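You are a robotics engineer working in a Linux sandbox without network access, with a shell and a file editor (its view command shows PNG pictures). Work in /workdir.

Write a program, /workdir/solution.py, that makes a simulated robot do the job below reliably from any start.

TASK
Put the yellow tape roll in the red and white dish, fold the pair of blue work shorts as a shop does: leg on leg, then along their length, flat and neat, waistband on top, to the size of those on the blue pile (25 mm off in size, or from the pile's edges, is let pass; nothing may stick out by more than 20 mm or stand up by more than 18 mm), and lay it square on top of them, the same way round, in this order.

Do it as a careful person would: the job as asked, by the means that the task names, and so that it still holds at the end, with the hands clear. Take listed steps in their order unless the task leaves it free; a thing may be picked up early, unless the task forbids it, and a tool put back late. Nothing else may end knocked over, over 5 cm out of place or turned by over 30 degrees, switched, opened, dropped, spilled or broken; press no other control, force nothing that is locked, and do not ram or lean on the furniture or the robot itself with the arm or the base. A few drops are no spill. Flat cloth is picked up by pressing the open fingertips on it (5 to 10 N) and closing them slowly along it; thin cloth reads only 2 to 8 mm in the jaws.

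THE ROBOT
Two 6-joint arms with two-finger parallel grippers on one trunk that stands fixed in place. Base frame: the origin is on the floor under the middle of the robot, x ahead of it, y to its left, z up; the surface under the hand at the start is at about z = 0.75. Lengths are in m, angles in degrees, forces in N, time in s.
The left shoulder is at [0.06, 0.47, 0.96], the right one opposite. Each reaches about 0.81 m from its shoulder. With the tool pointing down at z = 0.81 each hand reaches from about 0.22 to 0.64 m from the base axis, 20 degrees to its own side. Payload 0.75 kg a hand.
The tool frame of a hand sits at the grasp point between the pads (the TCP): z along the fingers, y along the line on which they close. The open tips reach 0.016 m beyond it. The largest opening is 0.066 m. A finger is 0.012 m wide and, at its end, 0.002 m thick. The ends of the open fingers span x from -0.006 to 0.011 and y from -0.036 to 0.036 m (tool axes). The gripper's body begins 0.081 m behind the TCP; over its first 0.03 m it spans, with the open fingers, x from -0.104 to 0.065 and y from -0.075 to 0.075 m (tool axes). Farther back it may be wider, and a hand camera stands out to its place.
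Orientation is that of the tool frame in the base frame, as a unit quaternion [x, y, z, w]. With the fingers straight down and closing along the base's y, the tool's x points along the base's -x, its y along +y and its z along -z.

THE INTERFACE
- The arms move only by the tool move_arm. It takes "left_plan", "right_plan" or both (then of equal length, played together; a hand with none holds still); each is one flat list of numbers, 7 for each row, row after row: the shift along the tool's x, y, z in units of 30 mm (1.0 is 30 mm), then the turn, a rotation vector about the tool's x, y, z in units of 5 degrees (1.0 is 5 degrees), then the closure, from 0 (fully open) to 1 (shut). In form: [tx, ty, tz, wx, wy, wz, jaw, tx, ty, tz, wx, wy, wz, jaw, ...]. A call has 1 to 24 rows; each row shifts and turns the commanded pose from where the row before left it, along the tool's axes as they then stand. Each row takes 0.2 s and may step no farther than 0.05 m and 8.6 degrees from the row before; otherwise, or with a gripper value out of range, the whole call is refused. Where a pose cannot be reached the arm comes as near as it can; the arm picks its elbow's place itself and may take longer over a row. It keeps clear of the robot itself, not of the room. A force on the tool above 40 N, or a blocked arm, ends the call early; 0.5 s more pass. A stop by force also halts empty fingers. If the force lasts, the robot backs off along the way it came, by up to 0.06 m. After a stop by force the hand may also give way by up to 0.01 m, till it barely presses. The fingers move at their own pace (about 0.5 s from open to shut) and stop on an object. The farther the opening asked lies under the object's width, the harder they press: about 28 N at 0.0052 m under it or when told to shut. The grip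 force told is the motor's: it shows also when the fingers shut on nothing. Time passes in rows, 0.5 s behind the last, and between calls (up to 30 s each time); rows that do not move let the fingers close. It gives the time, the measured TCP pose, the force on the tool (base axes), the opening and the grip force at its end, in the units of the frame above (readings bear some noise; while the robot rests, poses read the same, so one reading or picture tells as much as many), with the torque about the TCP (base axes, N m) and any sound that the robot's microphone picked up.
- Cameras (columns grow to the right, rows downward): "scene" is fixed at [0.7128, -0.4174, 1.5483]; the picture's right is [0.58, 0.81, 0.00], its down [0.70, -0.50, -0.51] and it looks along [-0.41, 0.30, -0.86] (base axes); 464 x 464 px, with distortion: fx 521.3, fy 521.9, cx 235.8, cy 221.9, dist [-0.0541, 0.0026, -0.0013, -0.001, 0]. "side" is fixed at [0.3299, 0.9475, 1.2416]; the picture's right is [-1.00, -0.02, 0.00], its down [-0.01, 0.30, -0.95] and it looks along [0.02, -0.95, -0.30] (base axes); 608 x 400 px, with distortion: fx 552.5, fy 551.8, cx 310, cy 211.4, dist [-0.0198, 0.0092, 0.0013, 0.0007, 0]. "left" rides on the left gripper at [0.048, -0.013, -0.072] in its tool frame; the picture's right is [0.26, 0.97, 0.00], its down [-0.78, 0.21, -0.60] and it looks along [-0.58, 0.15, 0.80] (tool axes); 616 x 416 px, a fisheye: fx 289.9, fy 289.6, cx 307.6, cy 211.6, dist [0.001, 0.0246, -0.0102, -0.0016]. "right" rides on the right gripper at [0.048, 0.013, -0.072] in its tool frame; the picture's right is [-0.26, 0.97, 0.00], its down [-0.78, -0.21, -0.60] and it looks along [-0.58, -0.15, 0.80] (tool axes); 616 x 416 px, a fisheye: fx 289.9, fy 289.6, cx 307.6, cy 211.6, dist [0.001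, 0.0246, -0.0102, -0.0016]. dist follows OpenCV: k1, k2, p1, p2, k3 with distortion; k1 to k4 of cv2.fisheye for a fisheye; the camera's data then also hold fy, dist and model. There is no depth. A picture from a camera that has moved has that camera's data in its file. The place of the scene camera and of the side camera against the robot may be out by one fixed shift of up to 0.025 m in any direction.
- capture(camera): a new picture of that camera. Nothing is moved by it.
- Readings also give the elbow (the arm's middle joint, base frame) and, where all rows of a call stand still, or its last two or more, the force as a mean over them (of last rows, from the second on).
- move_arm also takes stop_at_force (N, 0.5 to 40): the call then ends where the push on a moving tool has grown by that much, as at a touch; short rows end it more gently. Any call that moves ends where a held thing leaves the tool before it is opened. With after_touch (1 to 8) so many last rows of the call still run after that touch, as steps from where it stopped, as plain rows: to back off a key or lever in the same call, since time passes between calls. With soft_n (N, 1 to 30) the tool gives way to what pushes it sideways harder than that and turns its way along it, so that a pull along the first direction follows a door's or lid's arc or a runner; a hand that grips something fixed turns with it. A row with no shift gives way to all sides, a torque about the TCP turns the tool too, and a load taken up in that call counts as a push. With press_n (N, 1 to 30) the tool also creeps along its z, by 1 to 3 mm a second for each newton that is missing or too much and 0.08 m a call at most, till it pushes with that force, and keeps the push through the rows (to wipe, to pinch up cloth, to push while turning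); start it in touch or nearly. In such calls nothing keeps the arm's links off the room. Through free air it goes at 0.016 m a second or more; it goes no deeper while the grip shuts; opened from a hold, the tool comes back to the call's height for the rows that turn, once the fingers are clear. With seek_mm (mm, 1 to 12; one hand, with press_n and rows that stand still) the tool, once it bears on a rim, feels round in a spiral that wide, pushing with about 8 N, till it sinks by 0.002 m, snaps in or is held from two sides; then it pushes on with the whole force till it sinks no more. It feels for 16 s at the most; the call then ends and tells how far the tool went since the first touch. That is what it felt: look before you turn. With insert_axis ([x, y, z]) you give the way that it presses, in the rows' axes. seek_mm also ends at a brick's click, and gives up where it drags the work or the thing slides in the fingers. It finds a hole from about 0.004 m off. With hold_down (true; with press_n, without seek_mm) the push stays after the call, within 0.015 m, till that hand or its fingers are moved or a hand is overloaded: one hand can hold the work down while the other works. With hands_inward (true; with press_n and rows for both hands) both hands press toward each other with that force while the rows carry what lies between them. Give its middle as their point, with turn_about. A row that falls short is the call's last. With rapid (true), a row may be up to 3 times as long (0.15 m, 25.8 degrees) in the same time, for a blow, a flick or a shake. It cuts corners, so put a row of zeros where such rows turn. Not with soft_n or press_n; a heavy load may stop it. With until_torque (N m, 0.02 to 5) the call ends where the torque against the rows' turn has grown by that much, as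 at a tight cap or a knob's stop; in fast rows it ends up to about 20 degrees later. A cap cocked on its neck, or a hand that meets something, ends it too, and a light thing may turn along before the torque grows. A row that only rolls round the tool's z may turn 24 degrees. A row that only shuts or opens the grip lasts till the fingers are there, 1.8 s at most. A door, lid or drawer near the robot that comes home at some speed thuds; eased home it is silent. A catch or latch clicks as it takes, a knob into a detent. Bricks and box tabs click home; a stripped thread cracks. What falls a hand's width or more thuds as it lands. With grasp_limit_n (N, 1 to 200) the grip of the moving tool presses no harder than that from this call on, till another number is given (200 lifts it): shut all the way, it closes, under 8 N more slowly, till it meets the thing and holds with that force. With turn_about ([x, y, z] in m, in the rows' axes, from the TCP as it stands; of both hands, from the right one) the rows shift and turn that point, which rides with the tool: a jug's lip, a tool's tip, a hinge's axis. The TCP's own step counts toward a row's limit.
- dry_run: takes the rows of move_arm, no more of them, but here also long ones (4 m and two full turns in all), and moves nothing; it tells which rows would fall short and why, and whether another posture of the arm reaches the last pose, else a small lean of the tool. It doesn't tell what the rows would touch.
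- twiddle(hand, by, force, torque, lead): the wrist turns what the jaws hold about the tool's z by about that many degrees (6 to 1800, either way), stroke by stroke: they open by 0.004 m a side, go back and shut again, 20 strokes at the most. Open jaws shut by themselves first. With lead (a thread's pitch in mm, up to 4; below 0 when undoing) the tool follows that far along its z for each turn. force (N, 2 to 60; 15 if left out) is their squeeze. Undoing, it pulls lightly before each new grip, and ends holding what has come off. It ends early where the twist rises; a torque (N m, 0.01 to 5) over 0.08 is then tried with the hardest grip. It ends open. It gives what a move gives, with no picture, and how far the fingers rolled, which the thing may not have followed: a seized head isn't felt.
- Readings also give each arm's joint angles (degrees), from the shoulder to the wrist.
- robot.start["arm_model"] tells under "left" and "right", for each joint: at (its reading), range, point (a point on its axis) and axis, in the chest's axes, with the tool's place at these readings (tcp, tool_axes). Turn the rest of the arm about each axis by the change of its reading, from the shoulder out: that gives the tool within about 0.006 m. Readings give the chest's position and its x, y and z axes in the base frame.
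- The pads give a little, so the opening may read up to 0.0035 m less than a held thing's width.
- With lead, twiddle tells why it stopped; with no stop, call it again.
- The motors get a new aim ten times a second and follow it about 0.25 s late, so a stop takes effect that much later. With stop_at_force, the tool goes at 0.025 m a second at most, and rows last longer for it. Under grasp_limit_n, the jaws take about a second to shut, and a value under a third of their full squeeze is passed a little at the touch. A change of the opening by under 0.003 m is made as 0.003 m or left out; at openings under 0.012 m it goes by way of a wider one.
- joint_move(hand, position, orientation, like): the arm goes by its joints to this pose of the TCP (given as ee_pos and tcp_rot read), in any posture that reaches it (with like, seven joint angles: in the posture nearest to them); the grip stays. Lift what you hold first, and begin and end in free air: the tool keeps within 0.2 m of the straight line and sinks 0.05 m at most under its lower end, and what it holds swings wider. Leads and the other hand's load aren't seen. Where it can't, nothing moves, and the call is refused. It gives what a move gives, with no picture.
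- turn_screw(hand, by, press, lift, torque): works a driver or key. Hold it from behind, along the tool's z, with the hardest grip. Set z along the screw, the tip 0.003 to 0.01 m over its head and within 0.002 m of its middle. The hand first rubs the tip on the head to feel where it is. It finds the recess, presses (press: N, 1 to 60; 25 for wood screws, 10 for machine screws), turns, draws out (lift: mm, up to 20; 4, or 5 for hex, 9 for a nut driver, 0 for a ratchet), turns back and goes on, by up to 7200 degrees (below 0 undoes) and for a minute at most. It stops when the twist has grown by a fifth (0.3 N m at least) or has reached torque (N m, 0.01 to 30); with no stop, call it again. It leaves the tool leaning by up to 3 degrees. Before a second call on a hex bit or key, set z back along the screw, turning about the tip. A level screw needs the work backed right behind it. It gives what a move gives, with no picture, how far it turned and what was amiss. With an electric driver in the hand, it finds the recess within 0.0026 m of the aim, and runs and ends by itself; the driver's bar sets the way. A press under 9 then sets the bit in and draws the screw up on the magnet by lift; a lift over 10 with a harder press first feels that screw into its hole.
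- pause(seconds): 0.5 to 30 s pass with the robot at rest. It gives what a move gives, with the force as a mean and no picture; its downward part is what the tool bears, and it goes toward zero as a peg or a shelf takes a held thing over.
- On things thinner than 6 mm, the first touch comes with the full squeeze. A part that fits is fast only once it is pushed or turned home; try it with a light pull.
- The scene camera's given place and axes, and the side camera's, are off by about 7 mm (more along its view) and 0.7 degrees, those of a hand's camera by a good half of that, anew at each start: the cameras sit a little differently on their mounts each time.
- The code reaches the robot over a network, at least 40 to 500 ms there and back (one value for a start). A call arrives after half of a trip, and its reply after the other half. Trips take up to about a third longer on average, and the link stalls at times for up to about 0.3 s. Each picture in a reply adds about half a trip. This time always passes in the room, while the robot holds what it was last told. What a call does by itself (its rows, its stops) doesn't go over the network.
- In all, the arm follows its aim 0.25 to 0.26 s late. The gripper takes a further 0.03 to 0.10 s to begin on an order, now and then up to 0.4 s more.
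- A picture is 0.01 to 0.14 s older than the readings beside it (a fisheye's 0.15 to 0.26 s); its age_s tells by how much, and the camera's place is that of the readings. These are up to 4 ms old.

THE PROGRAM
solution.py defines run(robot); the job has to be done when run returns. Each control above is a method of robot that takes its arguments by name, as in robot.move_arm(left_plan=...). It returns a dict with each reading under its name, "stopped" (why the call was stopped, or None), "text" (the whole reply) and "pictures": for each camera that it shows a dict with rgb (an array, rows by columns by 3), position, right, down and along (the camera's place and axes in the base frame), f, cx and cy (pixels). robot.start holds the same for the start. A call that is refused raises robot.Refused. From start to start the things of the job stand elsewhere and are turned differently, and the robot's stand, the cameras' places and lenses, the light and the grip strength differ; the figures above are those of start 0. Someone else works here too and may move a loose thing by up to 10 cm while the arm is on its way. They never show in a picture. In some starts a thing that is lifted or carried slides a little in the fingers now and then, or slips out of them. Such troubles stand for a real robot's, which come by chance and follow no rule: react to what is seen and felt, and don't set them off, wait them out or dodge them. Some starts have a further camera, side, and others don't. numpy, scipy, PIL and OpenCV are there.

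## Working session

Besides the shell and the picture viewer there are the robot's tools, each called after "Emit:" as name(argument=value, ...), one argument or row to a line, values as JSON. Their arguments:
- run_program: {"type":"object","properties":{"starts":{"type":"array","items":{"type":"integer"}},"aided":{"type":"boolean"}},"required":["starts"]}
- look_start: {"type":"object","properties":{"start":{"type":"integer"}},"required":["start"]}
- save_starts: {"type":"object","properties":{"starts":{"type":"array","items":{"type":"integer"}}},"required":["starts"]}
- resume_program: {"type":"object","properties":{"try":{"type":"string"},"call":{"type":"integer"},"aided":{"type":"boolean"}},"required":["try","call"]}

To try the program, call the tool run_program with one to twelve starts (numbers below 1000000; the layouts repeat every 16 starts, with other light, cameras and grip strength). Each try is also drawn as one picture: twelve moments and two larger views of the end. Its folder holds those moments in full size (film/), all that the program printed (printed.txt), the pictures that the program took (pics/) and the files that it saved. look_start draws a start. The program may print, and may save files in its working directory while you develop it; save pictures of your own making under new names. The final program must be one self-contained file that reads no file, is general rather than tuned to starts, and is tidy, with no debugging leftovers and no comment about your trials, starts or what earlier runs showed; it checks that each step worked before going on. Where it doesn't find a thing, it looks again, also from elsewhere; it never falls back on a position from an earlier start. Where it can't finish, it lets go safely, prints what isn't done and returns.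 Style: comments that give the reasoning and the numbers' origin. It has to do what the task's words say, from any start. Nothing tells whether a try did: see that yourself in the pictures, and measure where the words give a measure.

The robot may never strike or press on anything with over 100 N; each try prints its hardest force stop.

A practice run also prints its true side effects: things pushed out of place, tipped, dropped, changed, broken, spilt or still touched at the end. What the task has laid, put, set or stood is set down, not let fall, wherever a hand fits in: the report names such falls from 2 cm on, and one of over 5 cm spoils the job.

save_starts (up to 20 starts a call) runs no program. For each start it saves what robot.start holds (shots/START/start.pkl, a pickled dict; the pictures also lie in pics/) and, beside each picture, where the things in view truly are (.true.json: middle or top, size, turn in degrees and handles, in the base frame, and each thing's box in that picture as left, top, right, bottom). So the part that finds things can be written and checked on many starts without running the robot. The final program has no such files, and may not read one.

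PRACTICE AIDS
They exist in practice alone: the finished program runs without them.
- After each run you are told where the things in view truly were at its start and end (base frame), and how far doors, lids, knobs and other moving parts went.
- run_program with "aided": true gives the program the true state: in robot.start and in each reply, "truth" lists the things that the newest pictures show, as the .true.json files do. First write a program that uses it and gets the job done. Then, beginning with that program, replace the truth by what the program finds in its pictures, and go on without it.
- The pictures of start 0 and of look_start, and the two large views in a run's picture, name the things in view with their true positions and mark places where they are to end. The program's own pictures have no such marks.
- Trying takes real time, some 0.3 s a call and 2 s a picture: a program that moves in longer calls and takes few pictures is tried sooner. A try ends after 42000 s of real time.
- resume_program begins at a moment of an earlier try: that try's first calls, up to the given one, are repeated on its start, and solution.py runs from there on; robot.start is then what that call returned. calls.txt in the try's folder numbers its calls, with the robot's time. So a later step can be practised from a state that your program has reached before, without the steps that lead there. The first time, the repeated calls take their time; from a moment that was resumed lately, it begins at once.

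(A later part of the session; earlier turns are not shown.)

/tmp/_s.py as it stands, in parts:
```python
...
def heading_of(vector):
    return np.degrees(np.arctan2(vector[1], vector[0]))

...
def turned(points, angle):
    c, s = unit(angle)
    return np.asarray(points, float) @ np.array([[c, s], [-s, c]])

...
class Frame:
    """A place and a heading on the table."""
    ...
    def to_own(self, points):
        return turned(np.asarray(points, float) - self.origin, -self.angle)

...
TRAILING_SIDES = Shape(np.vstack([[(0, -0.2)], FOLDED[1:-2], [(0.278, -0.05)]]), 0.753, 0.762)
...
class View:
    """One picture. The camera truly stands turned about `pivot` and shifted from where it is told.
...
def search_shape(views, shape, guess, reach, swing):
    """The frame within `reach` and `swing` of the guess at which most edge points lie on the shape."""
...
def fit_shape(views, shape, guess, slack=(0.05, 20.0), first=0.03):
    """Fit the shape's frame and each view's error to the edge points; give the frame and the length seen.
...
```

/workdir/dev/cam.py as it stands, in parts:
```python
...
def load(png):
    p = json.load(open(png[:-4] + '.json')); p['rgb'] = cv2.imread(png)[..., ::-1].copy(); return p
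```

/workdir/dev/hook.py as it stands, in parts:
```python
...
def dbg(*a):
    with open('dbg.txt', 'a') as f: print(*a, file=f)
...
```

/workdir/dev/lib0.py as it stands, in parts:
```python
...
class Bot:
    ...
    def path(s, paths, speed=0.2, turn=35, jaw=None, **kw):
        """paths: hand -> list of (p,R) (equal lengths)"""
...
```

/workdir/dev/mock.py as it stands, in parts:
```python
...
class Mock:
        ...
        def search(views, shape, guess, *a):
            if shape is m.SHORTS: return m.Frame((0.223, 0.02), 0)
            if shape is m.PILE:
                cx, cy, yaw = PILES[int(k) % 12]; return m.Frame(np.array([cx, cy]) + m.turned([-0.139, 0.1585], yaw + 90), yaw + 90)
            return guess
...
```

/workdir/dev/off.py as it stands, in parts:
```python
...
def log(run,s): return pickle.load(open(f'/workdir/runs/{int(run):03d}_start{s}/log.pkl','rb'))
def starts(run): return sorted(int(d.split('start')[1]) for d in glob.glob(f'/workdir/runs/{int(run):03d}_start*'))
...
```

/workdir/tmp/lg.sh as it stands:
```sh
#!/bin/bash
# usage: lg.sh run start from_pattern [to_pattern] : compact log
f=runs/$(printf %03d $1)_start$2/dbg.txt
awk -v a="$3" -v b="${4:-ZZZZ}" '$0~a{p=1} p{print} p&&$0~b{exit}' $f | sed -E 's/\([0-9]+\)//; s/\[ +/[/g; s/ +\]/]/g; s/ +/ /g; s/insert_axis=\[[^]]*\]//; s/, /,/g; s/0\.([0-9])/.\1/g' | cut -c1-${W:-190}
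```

View /workdir/tmp/a.png

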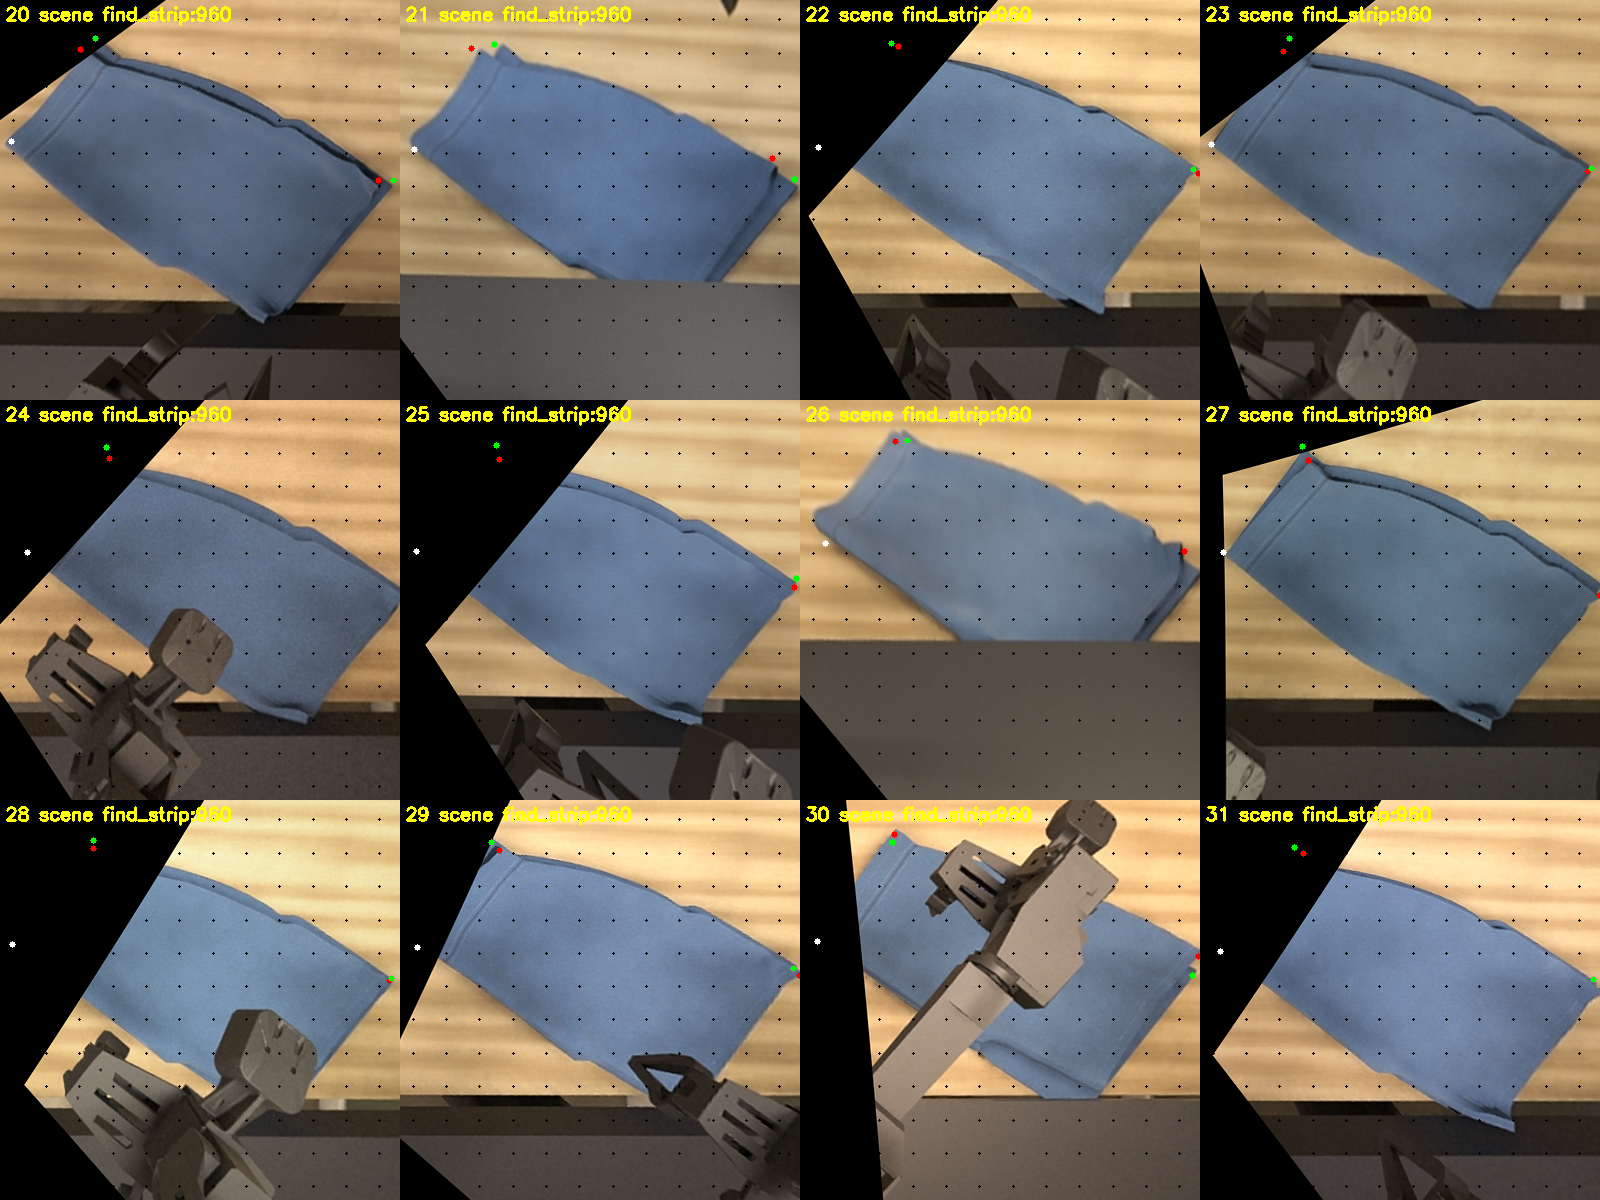

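```bash
cd /workdir && for s in 20 21 22 23 24 25 26 27 28 29 30 31; do echo "$s $(grep 'fit HEM_CORNER' runs/017_start$s/dbg.txt | sed 's/.*->//' | tr '\n' ' ')"; done; bash tmp/lg.sh 17 26 "fit HEM_CORNER" "fit LOWER" | cut -c1-230; python tmp/layers.py 17; grep -h -E "SHORT|STOP" runs/017_start*/dbg.txt | awk '{print $3,$5}' | sort | uniq -c
```

```text
20  [0.218 0.11 ] 28.9 seen 0.12 right w=[-3.2  0.4  1.9] dp=[-0.  0. -0.] 
21  [0.228 0.106] 26.4 seen 0.12 right w=[-2.8 -1.5 -2.4] dp=[0. 0. 0.] 
22  [0.232 0.102] 36.6 seen 0.12 right w=[4.  0.7 0.8] dp=[-0. -0. -0.] 
23  [0.231 0.099] 28.3 seen 0.12 right w=[ 0.1 -0.9 -0.2] dp=[ 0. -0. -0.] 
24  [0.224 0.115] 38.1 seen 0.12 right w=[1.7 0.5 2.7] dp=[ 0.  0. -0.] 
25  [0.22  0.108] 28.4 seen 0.12 right w=[-1.  -0.8  0.1] dp=[-0. -0. -0.] 
26  [0.216 0.137] 30.7 seen 0.12 right w=[ 2.7  2.4 -1.1] dp=[-0.  0. -0.] 
27  [0.221 0.124] 31.6 seen 0.12 right w=[ 1.2  0.7 -0.1] dp=[ 0.  0. -0.] 
28  [0.228 0.105] 30.8 seen 0.12 right w=[ 0.  -0.2  3.5] dp=[-0. -0. -0.] 
29  [0.228 0.108] 35.1 seen 0.12 right w=[ 3.6 -0.1 -0.3] dp=[ 0. -0. -0.] 
30  [0.243 0.11 ] 35.4 seen 0.12 right w=[ 6.7  2.  -0.3] dp=[-0.  0. -0.] 
31  [0.23 0.09] 37.9 seen 0.12 right w=[-2.2 -2.8 -2.6] dp=[-0. -0. -0.] 
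 fit HEM_CORNER guess [.214 .137] 32.9 -> [.216 .137] 3.7 seen .12 right w=[2.7 2.4 -1.1] dp=[-0. 0. -0.]
 47 t=47.5 approach:662 move R n=2 p=[.256 .123 .785] d=[3 -1 0] F=[1 -1 3] w=.0460 g=0 
 48 t=48.3 touch:653 move R n=1 p=[.255 .124 .771] d=[3 -1 3] F=[-2 -5 5] w=.0460 g=0 
 49 t=49.1 touch:656 grip R n=4 p=[.255 .124 .771] d=[3 -1 2] F=[-2 -8 5] w=.0460 g=0 press_n=7 SHORT right row 1 (row 1: the arm would meet the robot's body; short by .0 m and .0 degrees)
 50 t=5.2 pinch:670 grip R n=2 p=[.255 .124 .771] d=[-1 0 0] F=[-2 -13 6] w=.0332 g=1 press_n=7 SHORT right row 1 (row 1: the arm would meet the robot's body; short by .0 m and .0 degrees)
 51 t=51.2 pinch:671 shut R n=1 p=[.255 .125 .771] d=[1 0 0] F=[-3 -13 7] w=.0029 g=29 
 52 t=52.6 draw_round:904 move L n=4 p=[.667 .179 .813] d=[0 -1 -5] F=[-2 0 -6] w=.0026 g=29 
 52 t=52.6 draw_round:904 move R n=4 p=[.255 .13 .864] d=[0 5 4] F=[-1 -2 -4] w=.0029 g=29 
 53 t=57.2 draw_round:916 move L n=20 p=[.292 .374 .874] d=[8 -6 18] F=[8 -7 -4] w=.0026 g=29 
 53 t=57.2 draw_round:916 move R n=20 p=[.133 -.021 1.033] d=[2 6 10] F=[2 20 4] w=.0029 g=29 
 54 cap scene draw_round:919 corners [[.108,-.04,1.009],[.36,-.29,.754],[.57,.158,.756],[.296,.376,.871]] top 1.032 neck [.416,.283,.753] ext [[.57,.158,.756],[.296,.376,.871],[.112,-.053,1.
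 fit LOWER_HALF guess [.128 -.068] 54.0 -> [.128 -.078] 5.7 seen .71 scene w=[.2 -.1 .5] dp=[-5. 9. 5.]
20 fit err hem [-4,5] waist [-2,-2] | relea H[26,29,31] W[-1,19] | neck [-3,0] | find_ H[17,4,17] W[0,17] | fold2 H[-51,43,0] W[-6,10] | place H[-30,17,-3] W[-10,11]
21 fit err hem [-7,-1] waist [-6,-5] | relea H[41,48,28] W[7,31] | neck [0,0] | find_ H[34,8,22] W[7,31] | fold2 H[-86,47,0] W[9,31] | place H[-64,15,-21] W[7,30]
22 fit err hem [4,-5] waist [5,-7] | relea H[31,51,33] W[-8,1] | neck [-3,-11] | find_ H[7,2,16] W[-7,-4] | fold2 H[-59,37,-1] W[-18,-10] | place H[-18,10,-16] W[-19,-7]
23 fit err hem [2,-2] waist [2,-4] | relea H[30,45,31] W[-5,24] | neck [-3,-1] | find_ H[17,8,19] W[-3,19] | fold2 H[-80,38,-1] W[-1,17] | place H[-50,5,-19] W[-4,19]
24 fit err hem [-1,2] waist [-1,0] | relea H[29,71,25] W[-12,11] | neck [-6,-3] | find_ H[8,12,25] W[-12,10] | fold2 H[-87,-35,0] W[-121,-116] | place H[-98,-23,-4] W[-131,-57]
25 fit err hem [-1,5] waist [1,-1] | relea H[24,63,21] W[-15,18] | neck [-2,-1] | find_ H[11,16,19] W[-14,13] | fold2 H[-59,17,-1] W[-7,7] | place H[-36,-1,-5] W[-9,10]
26 fit err hem [17,-3] waist [18,-5] | relea H[35,52,28] W[-3,22] | neck [-3,0] | find_ H[35,3,21] W[-1,19] | fold2 H[-58,0,-1] W[-1,26] | place H[-49,-2,-2] W[-4,28]
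27 fit err hem [-3,3] waist [-2,1] | relea H[15,81,6] W[-21,10] | neck [-6,-5] | find_ H[2,15,19] W[-20,6] | fold2 H[-59,36,0] W[-15,8] | place H[-25,-3,4] W[-18,9]
28 fit err hem [-2,0] waist [0,-5] | relea H[30,54,20] W[-5,10] | neck [-3,-1] | find_ H[18,9,22] W[-5,10] | fold2 H[-60,31,-3] W[-1,2] | place H[-33,12,-21] W[-6,4]
29 fit err hem [2,-5] waist [3,-8] | relea H[15,74,8] W[-12,9] | neck [-1,-6] | find_ H[10,11,21] W[-10,5] | fold2 H[-39,20,-1] W[-11,1] | place H[-19,6,-3] W[-13,2]
30 fit err hem [3,-8] waist [3,-9] | relea H[27,34,34] W[5,0] | neck [-2,-8] | find_ H[19,-18,18] W[6,-3] | fold2 H[-64,6,-2] W[-1,-15] | place H[-52,-27,-13] W[-1,-15]
31 fit err hem [-5,2] waist [-3,-3] | relea H[30,85,5] W[-11,5] | neck [-3,-10] | find_ H[5,9,20] W[-10,0] | fold2 H[-38,2,-1] W[-19,-15] | place H[-35,-7,-6] W[-26,-15]
      1 draw_round:904 L
      1 draw_round:904 R
      3 guess 0.
      2 guess 0.005]
      3 guess 0.015]
      4 guess 0.016]
      1 guess 0.018]
      6 guess 0.019]
      3 guess 0.02
      3 guess 0.021]
      1 guess 0.023]
      1 guess 0.024]
      3 guess 0.025]
      1 guess 0.027]
      1 guess 0.029]
     11 guess 0.03]
      1 guess 0.055]
      1 guess 0.06]
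      1 guess 0.171
      1 guess 0.201
      1 guess 0.231
      3 pinch:670 L
      4 pinch:670 R
      2 pinch:673 L
      2 pinch:673 R
      4 set_tape_down:780 R
      1 touch:656 R
```

```bash
cd /workdir && for s in 20 21 22 23 24 25 26 27 28 29 30 31; do echo "$s $(grep 'fit SHORTS' runs/017_start$s/dbg.txt | sed -n 3p | sed 's/.*->//; s/seen.*//') $(grep 'fit HEM_CORNER' runs/017_start$s/dbg.txt | sed 's/.*->//; s/seen.*//' | tr '\n' ' ') $(grep 'draw_hem_in.*n=1[0-9]\|draw_hem_in.*press_n' runs/017_start$s/dbg.txt | sed 's/.*p=/p=/; s/F=.*//') strip $(grep 'fit STRIP' runs/017_start$s/dbg.txt | sed 's/.*->//; s/seen.*//')"; done; python - <<'E'
import json,glob,numpy as np
for k in range(16):
    for g in sorted(glob.glob(f'shots/{k}/pics/*true.json'))[:1]:
        for o in json.load(open(g))['things']:
            if o['name'].startswith('pair'):
                c=np.array(o['own_corners']); m=c[:2,:2].mean(0); d=np.array(o['neck'][:2])-m
                print(k,m.round(3),round(np.degrees(np.arctan2(d[1],d[0])),1),end=' | ')
E
grep -h -E "SHORT [lr]|STOP" runs/017_start*/dbg.txt | grep -v "^ *fit" | cut -c1-220 | head -30
```

```text
20  [0.219 0.02 ] -1.0   [0.218 0.11 ] 28.9   p=[0.31  0.056 0.769] d=[-3  4  1]  strip  [ 0.11  -0.065] 49.3 
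21  [0.222 0.016] -1.6   [0.228 0.106] 26.4   p=[0.316 0.055 0.767] d=[ 0  8 -1]  strip  [ 0.108 -0.076] 50.9 
22  [0.229 0.019] -0.0   [0.232 0.102] 36.6   p=[0.323 0.06  0.769] d=[0 7 1]  strip  [ 0.129 -0.082] 52.0 
23  [0.228 0.02 ] -0.8   [0.231 0.099] 28.3   p=[0.322 0.058 0.765] d=[ 1  5 -3]  strip  [ 0.13  -0.076] 52.3 
24  [0.219 0.015] 0.7   [0.224 0.115] 38.1   p=[0.309 0.057 0.773] d=[-2  6  5]  strip  [ 0.1   -0.094] 51.1 
25  [0.223 0.021] -0.8   [0.22  0.108] 28.4   p=[0.314 0.058 0.77 ] d=[-2  4  2]  strip  [ 0.109 -0.079] 51.4 
26  [0.228 0.023] -0.1   [0.216 0.137] 30.7   p=[0.32  0.064 0.769] d=[0 7 1]  strip  [ 0.121 -0.09 ] 51.6 
27  [0.222 0.019] -0.1   [0.221 0.124] 31.6   p=[0.315 0.059 0.77 ] d=[0 6 2]  strip  [ 0.109 -0.092] 51.4 
28  [0.223 0.019] -0.6   [0.228 0.105] 30.8   p=[0.316 0.057 0.767] d=[ 0  5 -1]  strip  [ 0.116 -0.072] 50.4 
29  [0.227 0.016] 0.0   [0.228 0.108] 35.1   p=[0.319 0.054 0.768] d=[-2  4  0]  strip  [ 0.131 -0.091] 53.2 
30  [0.232 0.015] 0.0   [0.243 0.11 ] 35.4   p=[0.325 0.054 0.768] d=[0 6 0]  strip  [ 0.144 -0.097] 53.9 
31  [0.217 0.015] 0.1   [0.23 0.09] 37.9   p=[0.311 0.053 0.77 ] d=[0 4 2]  strip  [ 0.105 -0.086] 51.1 
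0 [0.223 0.02 ] -0.0 | 1 [0.223 0.02 ] -0.0 | 2 [0.223 0.02 ] -0.0 | 3 [0.223 0.02 ] -0.0 | 4 [0.223 0.02 ] -0.0 | 5 [0.223 0.02 ] -0.0 | 6 [0.223 0.02 ] -0.0 | 7 [0.223 0.02 ] -0.0 | 8 [0.223 0.02 ] -0.0 | 9 [0.223 0.02 ] -0.0 | 10 [0.223 0.02 ] -0.0 | 11 [0.223 0.02 ] -0.0 | 12 [0.223 0.02 ] -0.0 | 13 [0.223 0.02 ] -0.0 | 14 [0.223 0.02 ] -0.0 | 15 [0.223 0.02 ] -0.0 |  92 t=110.3(2719) pinch:670 grip L n=3 p=[0.269 0.064 0.773] d=[ 0 -3  0] F=[-2  2  4] w=0.0226 g=3 press_n=8 STOP stopped in row 3 (left hand): the held thing left the tool; the comman
 92 t=110.3(2719) pinch:670 grip R n=3 p=[ 0.433 -0.075  0.777] d=[6 4 0] F=[-2 -3  4] w=0.0232 g=2 press_n=8 STOP stopped in row 3 (left hand): the held thing left the tool; the comman
 93 t=112.1(2638) pinch:673 shut L n=3 p=[0.261 0.057 0.772] d=[-2 -4  0] F=[0 1 3] w=0.0229 g=0 press_n=8 STOP stopped in row 2 (right hand): the held thing left the tool; the comma
 93 t=112.1(2638) pinch:673 shut R n=3 p=[ 0.43  -0.077  0.776] d=[4 5 0] F=[4 5 6] w=0.0198 g=5 press_n=8 STOP stopped in row 2 (right hand): the held thing left the tool; the comma
 91 t=124.9(2903) pinch:670 grip L n=3 p=[0.283 0.057 0.771] d=[ 2 -2  0] F=[-1  3  3] w=0.0226 g=4 press_n=8 STOP stopped in row 3 (right hand): the held thing left the tool; the comma
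 91 t=124.9(2903) pinch:670 grip R n=3 p=[ 0.447 -0.078  0.768] d=[ 0  3 -1] F=[-1 -1  3] w=0.0240 g=0 press_n=8 STOP stopped in row 3 (right hand): the held thing left the tool; the comma
 22 t=22.6(87) set_tape_down:780 move R n=1 p=[ 0.3   -0.413  0.779] d=[0 0 2] F=[-1 -1  4] w=0.0133 g=33 stop_at_force=10 STOP stopped in row 1 (right hand): the force on the tool changed by as muc
 21 t=21.3(81) set_tape_down:780 move R n=1 p=[ 0.287 -0.415  0.78 ] d=[-1  0  2] F=[ 0 -1 10] w=0.0138 g=33 stop_at_force=10 STOP stopped in row 1 (right hand): the force on the tool changed by as muc
 49 t=49.1(604) touch:656 grip R n=4 p=[0.255 0.124 0.771] d=[ 3 -1  2] F=[-2 -8  5] w=0.0460 g=0 press_n=7 SHORT right row 1 (row 1: the arm would meet the robot's body; short by 0.0 m and 0.0 degrees)
 50 t=50.2(643) pinch:670 grip R n=2 p=[0.255 0.124 0.771] d=[-1  0  0] F=[ -2 -13   6] w=0.0332 g=1 press_n=7 SHORT right row 1 (row 1: the arm would meet the robot's body; short by 0.0 m and 0.0 degrees)
 21 t=21.9(86) set_tape_down:780 move R n=1 p=[ 0.323 -0.387  0.779] d=[1 2 2] F=[-3  0  4] w=0.0137 g=20 stop_at_force=10 STOP stopped in row 1 (right hand): the force on the tool changed by as muc
 21 t=23.0(90) set_tape_down:780 move R n=1 p=[ 0.3   -0.416  0.781] d=[ 2 -1  2] F=[-1  1  4] w=0.0133 g=23 stop_at_force=10 STOP stopped in row 1 (right hand): the force on the tool changed by as muc
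 92 t=123.0(2713) pinch:670 grip L n=3 p=[0.275 0.061 0.77 ] d=[ 3 -3  0] F=[-1  3  5] w=0.0239 g=0 press_n=8 STOP stopped in row 3 (left hand): the held thing left the tool; the comman
 92 t=123.0(2713) pinch:670 grip R n=3 p=[ 0.436 -0.077  0.771] d=[ 2  3 -1] F=[1 0 4] w=0.0214 g=3 press_n=8 STOP stopped in row 3 (left hand): the held thing left the tool; the comman
 53 t=74.0(998) draw_round:904 move L n=5 p=[0.653 0.182 0.805] d=[-4  0 -8] F=[ 1  0 -7] w=0.0029 g=32  SHORT right row 5 (row 5: joint 2 at its end (1 is at the shoulder); short by 0.028 m and 1.0 degrees)
 53 t=74.0(998) draw_round:904 move R n=5 p=[0.283 0.104 0.834] d=[  0   0 -26] F=[ 4 10 -4] w=0.0031 g=33  SHORT right row 5 (row 5: joint 2 at its end (1 is at the shoulder); short by 0.028 m and 1.0 degrees)
 90 t=135.1(3204) pinch:673 shut L n=3 p=[0.262 0.048 0.773] d=[ 2 -4  0] F=[0 1 5] w=0.0217 g=3 press_n=8 STOP stopped in row 2 (left hand): the held thing left the tool; the comman
 90 t=135.1(3204) pinch:673 shut R n=3 p=[ 0.428 -0.087  0.776] d=[5 4 0] F=[4 3 4] w=0.0213 g=3 press_n=8 STOP stopped in row 2 (left hand): the held thing left the tool; the comman
```

```bash
cd /workdir && bash tmp/lg.sh 17 23 "fit STRIP" "zzz" | cut -c1-200 | head -90
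```

```text
 fit STRIP guess [.128 -.074] 52.3 -> [.13 -.076] 52.3 seen 1.40 left w=[-6.2 2.6 -1.4] dp=[-2. 2. 4.] right w=[.3 -1.5 -.3] dp=[2. -1. 2.] scene w=[-.1 -.2 -.3] dp=[9. 3. 6.]
 88 t=116.8 approach:662 move L n=7 p=[.286 .064 .792] d=[4 -1 5] F=[2 -3 3] w=.0659 g=0 
 88 t=116.8 approach:662 move R n=7 p=[.443 -.075 .787] d=[-4 -1 0] F=[-12 -10 3] w=.0659 g=0 
 89 t=117.7 touch:652 settle L n=1 p=[.282 .065 .786] d=[0 0 -1] F=[1 -3 3] w=.0659 g=0 
 90 t=118.6 touch:653 move L n=1 p=[.282 .064 .772] d=[0 0 1] F=[0 -1 6] w=.0659 g=0 
 90 t=118.6 touch:653 move R n=1 p=[.446 -.074 .773] d=[-2 0 2] F=[-12 -10 6] w=.0659 g=0 
 91 t=12.0 touch:656 grip L n=4 p=[.283 .062 .768] d=[1 -2 -3] F=[-3 7 13] w=.0655 g=0 press_n=8 
 91 t=12.0 touch:656 grip R n=4 p=[.448 -.072 .773] d=[0 2 1] F=[-9 -7 10] w=.0659 g=0 press_n=8 
 92 t=123.8 pinch:673 shut L n=3 p=[.284 .061 .768] d=[2 -3 0] F=[-3 6 11] w=.0070 g=24 press_n=8 
 92 t=123.8 pinch:673 shut R n=3 p=[.451 -.068 .772] d=[3 6 -1] F=[-11 -11 10] w=.0078 g=20 press_n=8 
 93 t=124.7 pinch:674 shut L n=1 p=[.284 .061 .768] d=[2 -3 0] F=[-3 5 10] w=.0070 g=24 grasp_limit_n=24 
 93 t=124.7 pinch:674 shut R n=1 p=[.451 -.068 .772] d=[3 6 0] F=[-11 -9 11] w=.0078 g=20 grasp_limit_n=24 
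 94 t=126.5 fold_along_length:1020 move L n=6 p=[.309 .087 .917] d=[-1 -3 -3] F=[0 1 -6] w=.0070 g=24 
 94 t=126.5 fold_along_length:1020 move R n=6 p=[.477 -.035 .915] d=[2 3 -5] F=[-2 -1 -6] w=.0078 g=19 
 95 t=131.2 fold_along_length:1023 move L n=20 p=[.61 .079 1.036] d=[-1 -4 -4] F=[-14 8 -4] w=.0067 g=23 
 95 t=131.2 fold_along_length:1023 move R n=20 p=[.456 -.058 1.042] d=[1 0 2] F=[-12 -13 -7] w=.0063 g=18 
 96 t=134.8 fold_along_length:1025 move L n=14 p=[.433 .279 .801] d=[2 -4 6] F=[10 -6 -4] w=.0067 g=21 
 96 t=134.8 fold_along_length:1025 move R n=14 p=[.28 .142 .796] d=[6 -1 1] F=[-6 -20 2] w=.0063 g=18 
 97 t=135.8 fold_along_length:1028 grip R n=1 p=[.28 .144 .798] d=[3 1 2] F=[-5 -20 4] w=.0333 g=0 
 98 t=137.7 fold_along_length:1029 move R n=5 p=[.292 .124 .927] d=[-3 4 -3] F=[1 3 -5] w=.0333 g=0 
== fold_along_length
 99 cap scene fold2 corners [[.316,.068,.751],[.346,-.015,.752],[.494,-.011,.756],[.505,.002,.769]] top .814 neck [.633,.129,.756] ext [[.634,.13,.766],[.449,.306,.788],[.234,.144,.764],[.34
100 t=139.6 draw_onto_pile:1073 move L n=5 p=[.434 .28 .857] d=[2 0 2] F=[10 -5 -5] w=.0067 g=22 
100 t=139.6 draw_onto_pile:1073 move R n=5 p=[.419 -.03 1.05] d=[-1 0 0] F=[-1 0 -5] w=.0659 g=0 
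101 cap right draw_onto_pile:1075 corners [[.314,.087,.751],[.345,.005,.752],[.494,.013,.756],[.504,.027,.77]] top .868 neck [.632,.154,.755] ext [[.633,.154,.764],[.45,.308,.847],[.233,.163
 fit PILE guess [.207 .705] .9 -> [.208 .705] .9 seen .05 right w=[.5 -1. -.3] dp=[-0. 0. 0.]
102 t=141.7 draw_onto_pile:1082 move L n=6 p=[.48 .424 .854] d=[-5 -2 -1] F=[-11 0 0] w=.0067 g=22 
103 cap right tow corners [[.332,.249,.751],[.351,.164,.752],[.5,.15,.756],[.512,.162,.77]] top .863 neck [.657,.269,.754] ext [[.659,.269,.764],[.501,.453,.842],[.264,.339,.764],[.351,.164,
104 cap left tow corners [[.332,.249,.751],[.351,.164,.752],[.5,.15,.756],[.512,.162,.77]] top .863 neck [.657,.269,.754] ext [[.659,.269,.764],[.501,.453,.842],[.264,.339,.764],[.351,.164,.
105 t=144.1 draw_onto_pile:1082 move L n=6 p=[.384 .524 .856] d=[4 -2 1] F=[11 0 -3] w=.0063 g=22 
106 cap right tow corners [[.361,.281,.751],[.421,.222,.752],[.553,.298,.756],[.556,.315,.769]] top .865 neck [.618,.484,.754] ext [[.62,.485,.764],[.391,.559,.843],[.254,.343,.762],[.421,.2
107 cap left tow corners [[.361,.281,.751],[.421,.222,.752],[.553,.298,.756],[.556,.315,.769]] top .865 neck [.618,.484,.755] ext [[.62,.485,.764],[.391,.559,.843],[.254,.343,.762],[.421,.22
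108 t=145.8 draw_onto_pile:1082 move L n=3 p=[.331 .575 .855] d=[4 -1 0] F=[10 1 -3] w=.0067 g=22 
109 cap right tow corners [[.364,.328,.751],[.431,.286,.752],[.53,.379,.755],[.533,.396,.766]] top .865 neck [.568,.572,.752] ext [[.571,.574,.761],[.324,.608,.85],[.242,.365,.772],[.431,.28
110 cap left tow corners [[.364,.329,.751],[.431,.288,.752],[.529,.38,.755],[.532,.397,.766]] top .865 neck [.567,.573,.752] ext [[.57,.575,.761],[.323,.608,.85],[.242,.365,.773],[.431,.288,
111 t=147.7 draw_onto_pile:1082 move L n=2 p=[.291 .609 .854] d=[0 0 -1] F=[8 1 -4] w=.0063 g=22 
112 cap right tow corners [[.354,.367,.751],[.418,.334,.751],[.506,.428,.755],[.511,.444,.768]] top .863 neck [.531,.62,.761] ext [[.534,.622,.771],[.282,.641,.848],[.221,.388,.781],[.418,.3
113 cap left tow corners [[.354,.367,.751],[.418,.334,.751],[.506,.428,.755],[.511,.444,.768]] top .863 neck [.531,.62,.761] ext [[.534,.622,.771],[.282,.641,.848],[.221,.388,.782],[.418,.33
114 t=149.4 draw_onto_pile:1082 move L n=3 p=[.238 .659 .821] d=[0 -1 -1] F=[3 -1 5] w=.0067 g=22 
115 cap right tow corners [[.339,.387,.762],[.389,.379,.782],[.479,.488,.79],[.476,.507,.8]] top .83 neck [.491,.683,.789] ext [[.489,.687,.798],[.233,.7,.809],[.187,.429,.782],[.389,.379,.7
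116 cap left tow corners [[.339,.387,.762],[.389,.379,.782],[.479,.488,.79],[.476,.507,.8]] top .83 neck [.49,.683,.789] ext [[.489,.687,.798],[.233,.7,.809],[.187,.429,.782],[.389,.379,.782
117 t=151.0 draw_onto_pile:1087 grip L n=1 p=[.237 .66 .821] d=[-1 1 -1] F=[0 -1 4] w=.0337 g=0 
118 t=152.7 draw_onto_pile:1088 move L n=5 p=[.262 .66 .959] d=[-6 0 -3] F=[1 2 -6] w=.0337 g=0 
== draw_onto_pile
119 cap right placed corners [[.339,.387,.762],[.389,.379,.781],[.48,.488,.789],[.477,.507,.8]] top .819 neck [.491,.683,.787] ext [[.49,.687,.796],[.231,.707,.807],[.187,.429,.781],[.389,.3
120 t=154.2 _body:1192 move L n=3 p=[.348 .632 1.048] d=[-1 4 -2] F=[-7 -4 -4] w=.0659 g=0 
121 cap left above corners [[.339,.387,.762],[.389,.379,.781],[.48,.488,.789],[.477,.507,.8]] top .819 neck [.491,.683,.787] ext [[.49,.687,.796],[.231,.707,.807],[.187,.429,.781],[.389,.379
122 t=156.5 _press:1173 move L n=7 p=[.453 .524 .865] d=[-3 2 3] F=[-8 -1 1] w=.0263 g=0 
123 t=158.0 _press:1174 move L n=4 p=[.461 .522 .806] d=[5 1 4] F=[1 -1 8] w=.0263 g=0 
124 t=159.5 _press:1175 grip L n=4 p=[.461 .522 .805] d=[5 1 3] F=[2 0 7] w=.0263 g=0 
125 t=16.6 _press:1176 move L n=2 p=[.455 .522 .858] d=[-1 1 -4] F=[-1 0 -6] w=.0263 g=0 
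126 cap right pat_waist corners [[.339,.387,.762],[.389,.379,.781],[.48,.488,.789],[.474,.507,.801]] top .819 neck [.491,.683,.787] ext [[.49,.686,.797],[.231,.707,.807],[.187,.429,.781],[.3
127 t=164.1 _press:1173 move L n=13 p=[.24 .655 .874] d=[6 -1 4] F=[7 6 -1] w=.0603 g=0 
128 t=165.8 _press:1174 move L n=5 p=[.235 .655 .811] d=[2 0 1] F=[1 2 8] w=.0603 g=0 
129 t=167.2 _press:1175 grip L n=4 p=[.235 .655 .811] d=[2 -1 1] F=[1 1 9] w=.0603 g=0 
130 t=168.3 _press:1176 move L n=2 p=[.233 .654 .868] d=[-1 -2 -2] F=[1 -1 -6] w=.0603 g=0 
131 cap right pat_corner corners [[.339,.387,.762],[.389,.379,.781],[.479,.488,.789],[.474,.507,.801]] top .807 neck [.491,.683,.787] ext [[.49,.686,.797],[.225,.707,.799],[.187,.429,.781],[
132 t=17.2 _press:1173 move L n=5 p=[.24 .471 .873] d=[3 5 3] F=[8 -2 -4] w=.0603 g=0 
133 t=171.9 _press:1174 move L n=5 p=[.237 .465 .81] d=[1 -1 0] F=[2 0 6] w=.0603 g=0 
134 t=173.4 _press:1175 grip L n=4 p=[.237 .465 .81] d=[1 -1 0] F=[1 0 6] w=.0603 g=0 
135 t=174.5 _press:1176 move L n=2 p=[.234 .465 .868] d=[-2 0 -2] F=[0 1 -7] w=.0603 g=0 
136 cap right pat_far corners [[.339,.387,.762],[.389,.379,.781],[.479,.488,.789],[.474,.507,.801]] top .807 neck [.491,.683,.787] ext [[.49,.686,.797],[.225,.707,.799],[.187,.429,.781],[.38
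137 t=176.2 _press:1173 move L n=4 p=[.232 .56 .869] d=[-3 -5 -1] F=[-6 -2 1] w=.0603 g=0 
138 t=177.7 _press:1174 move L n=4 p=[.238 .568 .813] d=[4 2 3] F=[1 0 6] w=.0603 g=0 
139 t=179.1 _press:1175 grip L n=4 p=[.238 .568 .812] d=[4 2 2] F=[1 0 6] w=.0603 g=0 
140 t=18.2 _press:1176 move L n=2 p=[.235 .567 .87] d=[0 1 -1] F=[0 0 -8] w=.0603 g=0 
141 cap right pat_mid corners [[.339,.387,.762],[.389,.379,.781],[.479,.488,.789],[.474,.507,.801]] top .807 neck [.491,.683,.787] ext [[.49,.686,.797],[.225,.707,.799],[.187,.429,.781],[.38
142 t=183.6 _press:1173 move L n=12 p=[.367 .678 .868] d=[-1 -1 -2] F=[-8 -5 0] w=.0603 g=0 
143 t=185.0 _press:1174 move L n=4 p=[.371 .682 .813] d=[4 2 3] F=[3 0 5] w=.0603 g=0 
144 t=186.5 _press:1175 grip L n=4 p=[.371 .682 .812] d=[3 2 2] F=[1 0 4] w=.0603 g=0 
145 t=187.7 _press:1176 move L n=2 p=[.368 .681 .87] d=[0 1 0] F=[0 0 -6] w=.0603 g=0 
146 cap right pat_seam corners [[.339,.387,.762],[.389,.379,.781],[.479,.488,.789],[.474,.507,.801]] top .807 neck [.491,.683,.787] ext [[.49,.686,.797],[.225,.707,.799],[.187,.429,.781],[.3
147 t=189.6 _body:1200 move L n=5 p=[.369 .608 1.078] d=[0 0 -2] F=[1 0 -5] w=.0659 g=0 
148 cap left end corners [[.339,.387,.762],[.389,.379,.781],[.479,.488,.789],[.474,.507,.801]] top .807 neck [.491,.683,.787] ext [[.49,.686,.797],[.225,.707,.799],[.187,.429,.781],[.389,.37
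```

```bash
cd /workdir && cat dev/off.py && cat > tmp/tr.py <<'E'
import sys,re; sys.path.insert(0,'dev'); sys.path.insert(0,'tmp')
from off import *
run=int(sys.argv[1])
def view(e,s):
    r=e[1]; cam=e[0].split()[1]; st=r['state']
    pose=(np.array(st[cam+'_ee_pos']),Rotation.from_quat(st[cam+'_tcp_rot']).as_matrix())
    v=View(cam,r['pictures'][cam],np.r_[r['twist'][0],0,0,0],np.r_[r['twist'][1],[0.003]*3],pose,st[cam+'_gripper_width'])
    m=re.search(r"mounts (.*)",open(f'runs/{int(run):03d}_start{s}/dbg.txt').read())
    if m and eval(m.group(1))[cam]: v.told+=pose[1]@np.median(eval(m.group(1))[cam],0)/1000
    return v
if __name__=='__main__':
  for s in starts(run):
    L=log(run,s); out=[]
    for e in L:
        if re.match('cap right (tow|draw_onto)',e[0]):
            o=[o for o in e[1]['truth'] if o['name'].startswith('pair')][0]
            # true heading from neck and hemR
            d=np.array(o['neck'][:2])-o['own_corners'][1][:2]; a=heading_of(d)-heading_of(np.array([0.276-0.19,0.312]))
            g=np.array(e[1]['state']['left_ee_pos'][:2]); 
            guess=Frame(g-turned((0.005,-0.04),a+3),a+3)
            v=view(e,s); f,seen=fit_shape([v],TRAILING_SIDES,search_shape([v],TRAILING_SIDES,guess,0.04,10),slack=(0.03,10))
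            out.append('%.0f:%+.1f %s %.2f'%(a,f.angle-a,np.round(1000*f.to_own(g)).astype(int).tolist(),seen))
    print(s,' | '.join(out[:5]))
E
python tmp/tr.py 17
```

```text
"""offline helpers: load the program's vision on logged pictures"""
import sys,pickle,glob,json,numpy as np,cv2,time
exec(open('/workdir/src/a_base.py').read()+open('/workdir/src/b_vision.py').read())
np.set_printoptions(precision=1,suppress=True,linewidth=200)
def log(run,s): return pickle.load(open(f'/workdir/runs/{int(run):03d}_start{s}/log.pkl','rb'))
def starts(run): return sorted(int(d.split('start')[1]) for d in glob.glob(f'/workdir/runs/{int(run):03d}_start*'))
def entry(L,cam,tag): return [e for e in L if e[0]==f'cap {cam} {tag}'][-1]
def view(L,cam,tag,error=np.zeros(6),sd=4.0):
    r=entry(L,cam,tag)[1]; st=r['state']
    if cam in HANDS: return View(cam,r['pictures'][cam],error,[np.radians(sd)]*3+[0.004]*3,(np.array(st[cam+'_ee_pos']),Rotation.from_quat(st[cam+'_tcp_rot']).as_matrix()),st[cam+'_gripper_width'])
    return View(cam,r['pictures'][cam],error,[np.radians(0.8)]*3+[0.015]*3)
def truths(L,name): return [o for e in L for o in e[1].get('truth',[]) if o['name']==name]
def pile_truth(L):
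    o=max(truths(L,'folded pair of blue work shorts'),key=lambda o:o['centre'][2]); a=o['yaw_deg' if 'yaw_deg' in o else [k for k in o if 'turn' in k or 'yaw' in k][0]]+90
    return Frame(np.array(o['centre'][:2])+turned([-0.139,0.1585],a),a)
20 -47:+6.6 [46, -33] 0.28 | -63:+4.8 [44, -31] 0.33 | -26:-7.3 [40, -48] 0.41 | -12:-5.0 [44, -46] 0.43 | -7:-3.3 [49, -43] 0.38
21 -47:+3.6 [42, -50] 0.31 | -58:+4.5 [36, -41] 0.39 | -18:-6.2 [33, -53] 0.41 | -5:-3.6 [39, -45] 0.41 | -1:-2.5 [42, -45] 0.34
22 -49:+1.3 [55, -59] 0.40 | -62:-1.1 [52, -64] 0.39 | -22:-0.2 [55, -55] 0.44 | -9:+0.9 [60, -50] 0.38 | -6:+1.3 [56, -57] 0.35
23 -47:+0.6 [44, -54] 0.33 | -56:-3.3 [42, -66] 0.50 | -22:-3.5 [36, -59] 0.50 | -10:-7.4 [22, -73] 0.27 | -6:-3.8 [29, -71] 0.32
24 -65:+6.4 [52, -69] 0.46 | -97:+9.7 [42, -57] 0.25 | -54:+12.1 [53, -72] 0.28 | -45:+1.7 [2, -106] 0.17 | -33:+15.2 [24, -64] 0.12
25 -49:+1.4 [44, -50] 0.36 | -60:-4.1 [44, -59] 0.47 | -24:-5.2 [40, -63] 0.49 | -10:-5.3 [36, -65] 0.39 | -7:-2.6 [39, -75] 0.36
26 -49:-2.7 [36, -64] 0.44 | -72:-2.3 [51, -56] 0.51 | -32:-5.4 [30, -81] 0.45 | -15:-3.9 [33, -84] 0.52 | -7:-6.5 [18, -93] 0.38
27 -46:-2.2 [44, -61] 0.42 | -73:-3.2 [39, -54] 0.41 | -30:-3.6 [37, -65] 0.50 | -14:-2.6 [41, -63] 0.44 | -9:-4.2 [29, -75] 0.33
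28 -50:+8.3 [60, -42] 0.31 | -66:+8.6 [56, -36] 0.34 | -24:-2.6 [63, -46] 0.41 | -12:+0.1 [68, -44] 0.45 | -8:+4.2 [79, -36] 0.20
29 -53:+6.4 [44, -59] 0.35 | -66:-2.5 [46, -66] 0.36 | -26:-3.6 [37, -70] 0.43 | -13:-0.4 [45, -59] 0.44 | -7:+0.9 [49, -57] 0.36
30 -44:-0.3 [56, -70] 0.49 | -70:+4.1 [67, -46] 0.34 | -25:-2.6 [33, -75] 0.32 | -7:+2.8 [49, -47] 0.41 | 0:-10.1 [12, -73] 0.27
31 -56:+8.4 [30, -57] 0.29 | -72:+7.7 [31, -44] 0.36 | -30:-3.1 [23, -60] 0.33 | -13:-0.3 [35, -48] 0.46 | -6:-0.8 [28, -57] 0.37
```

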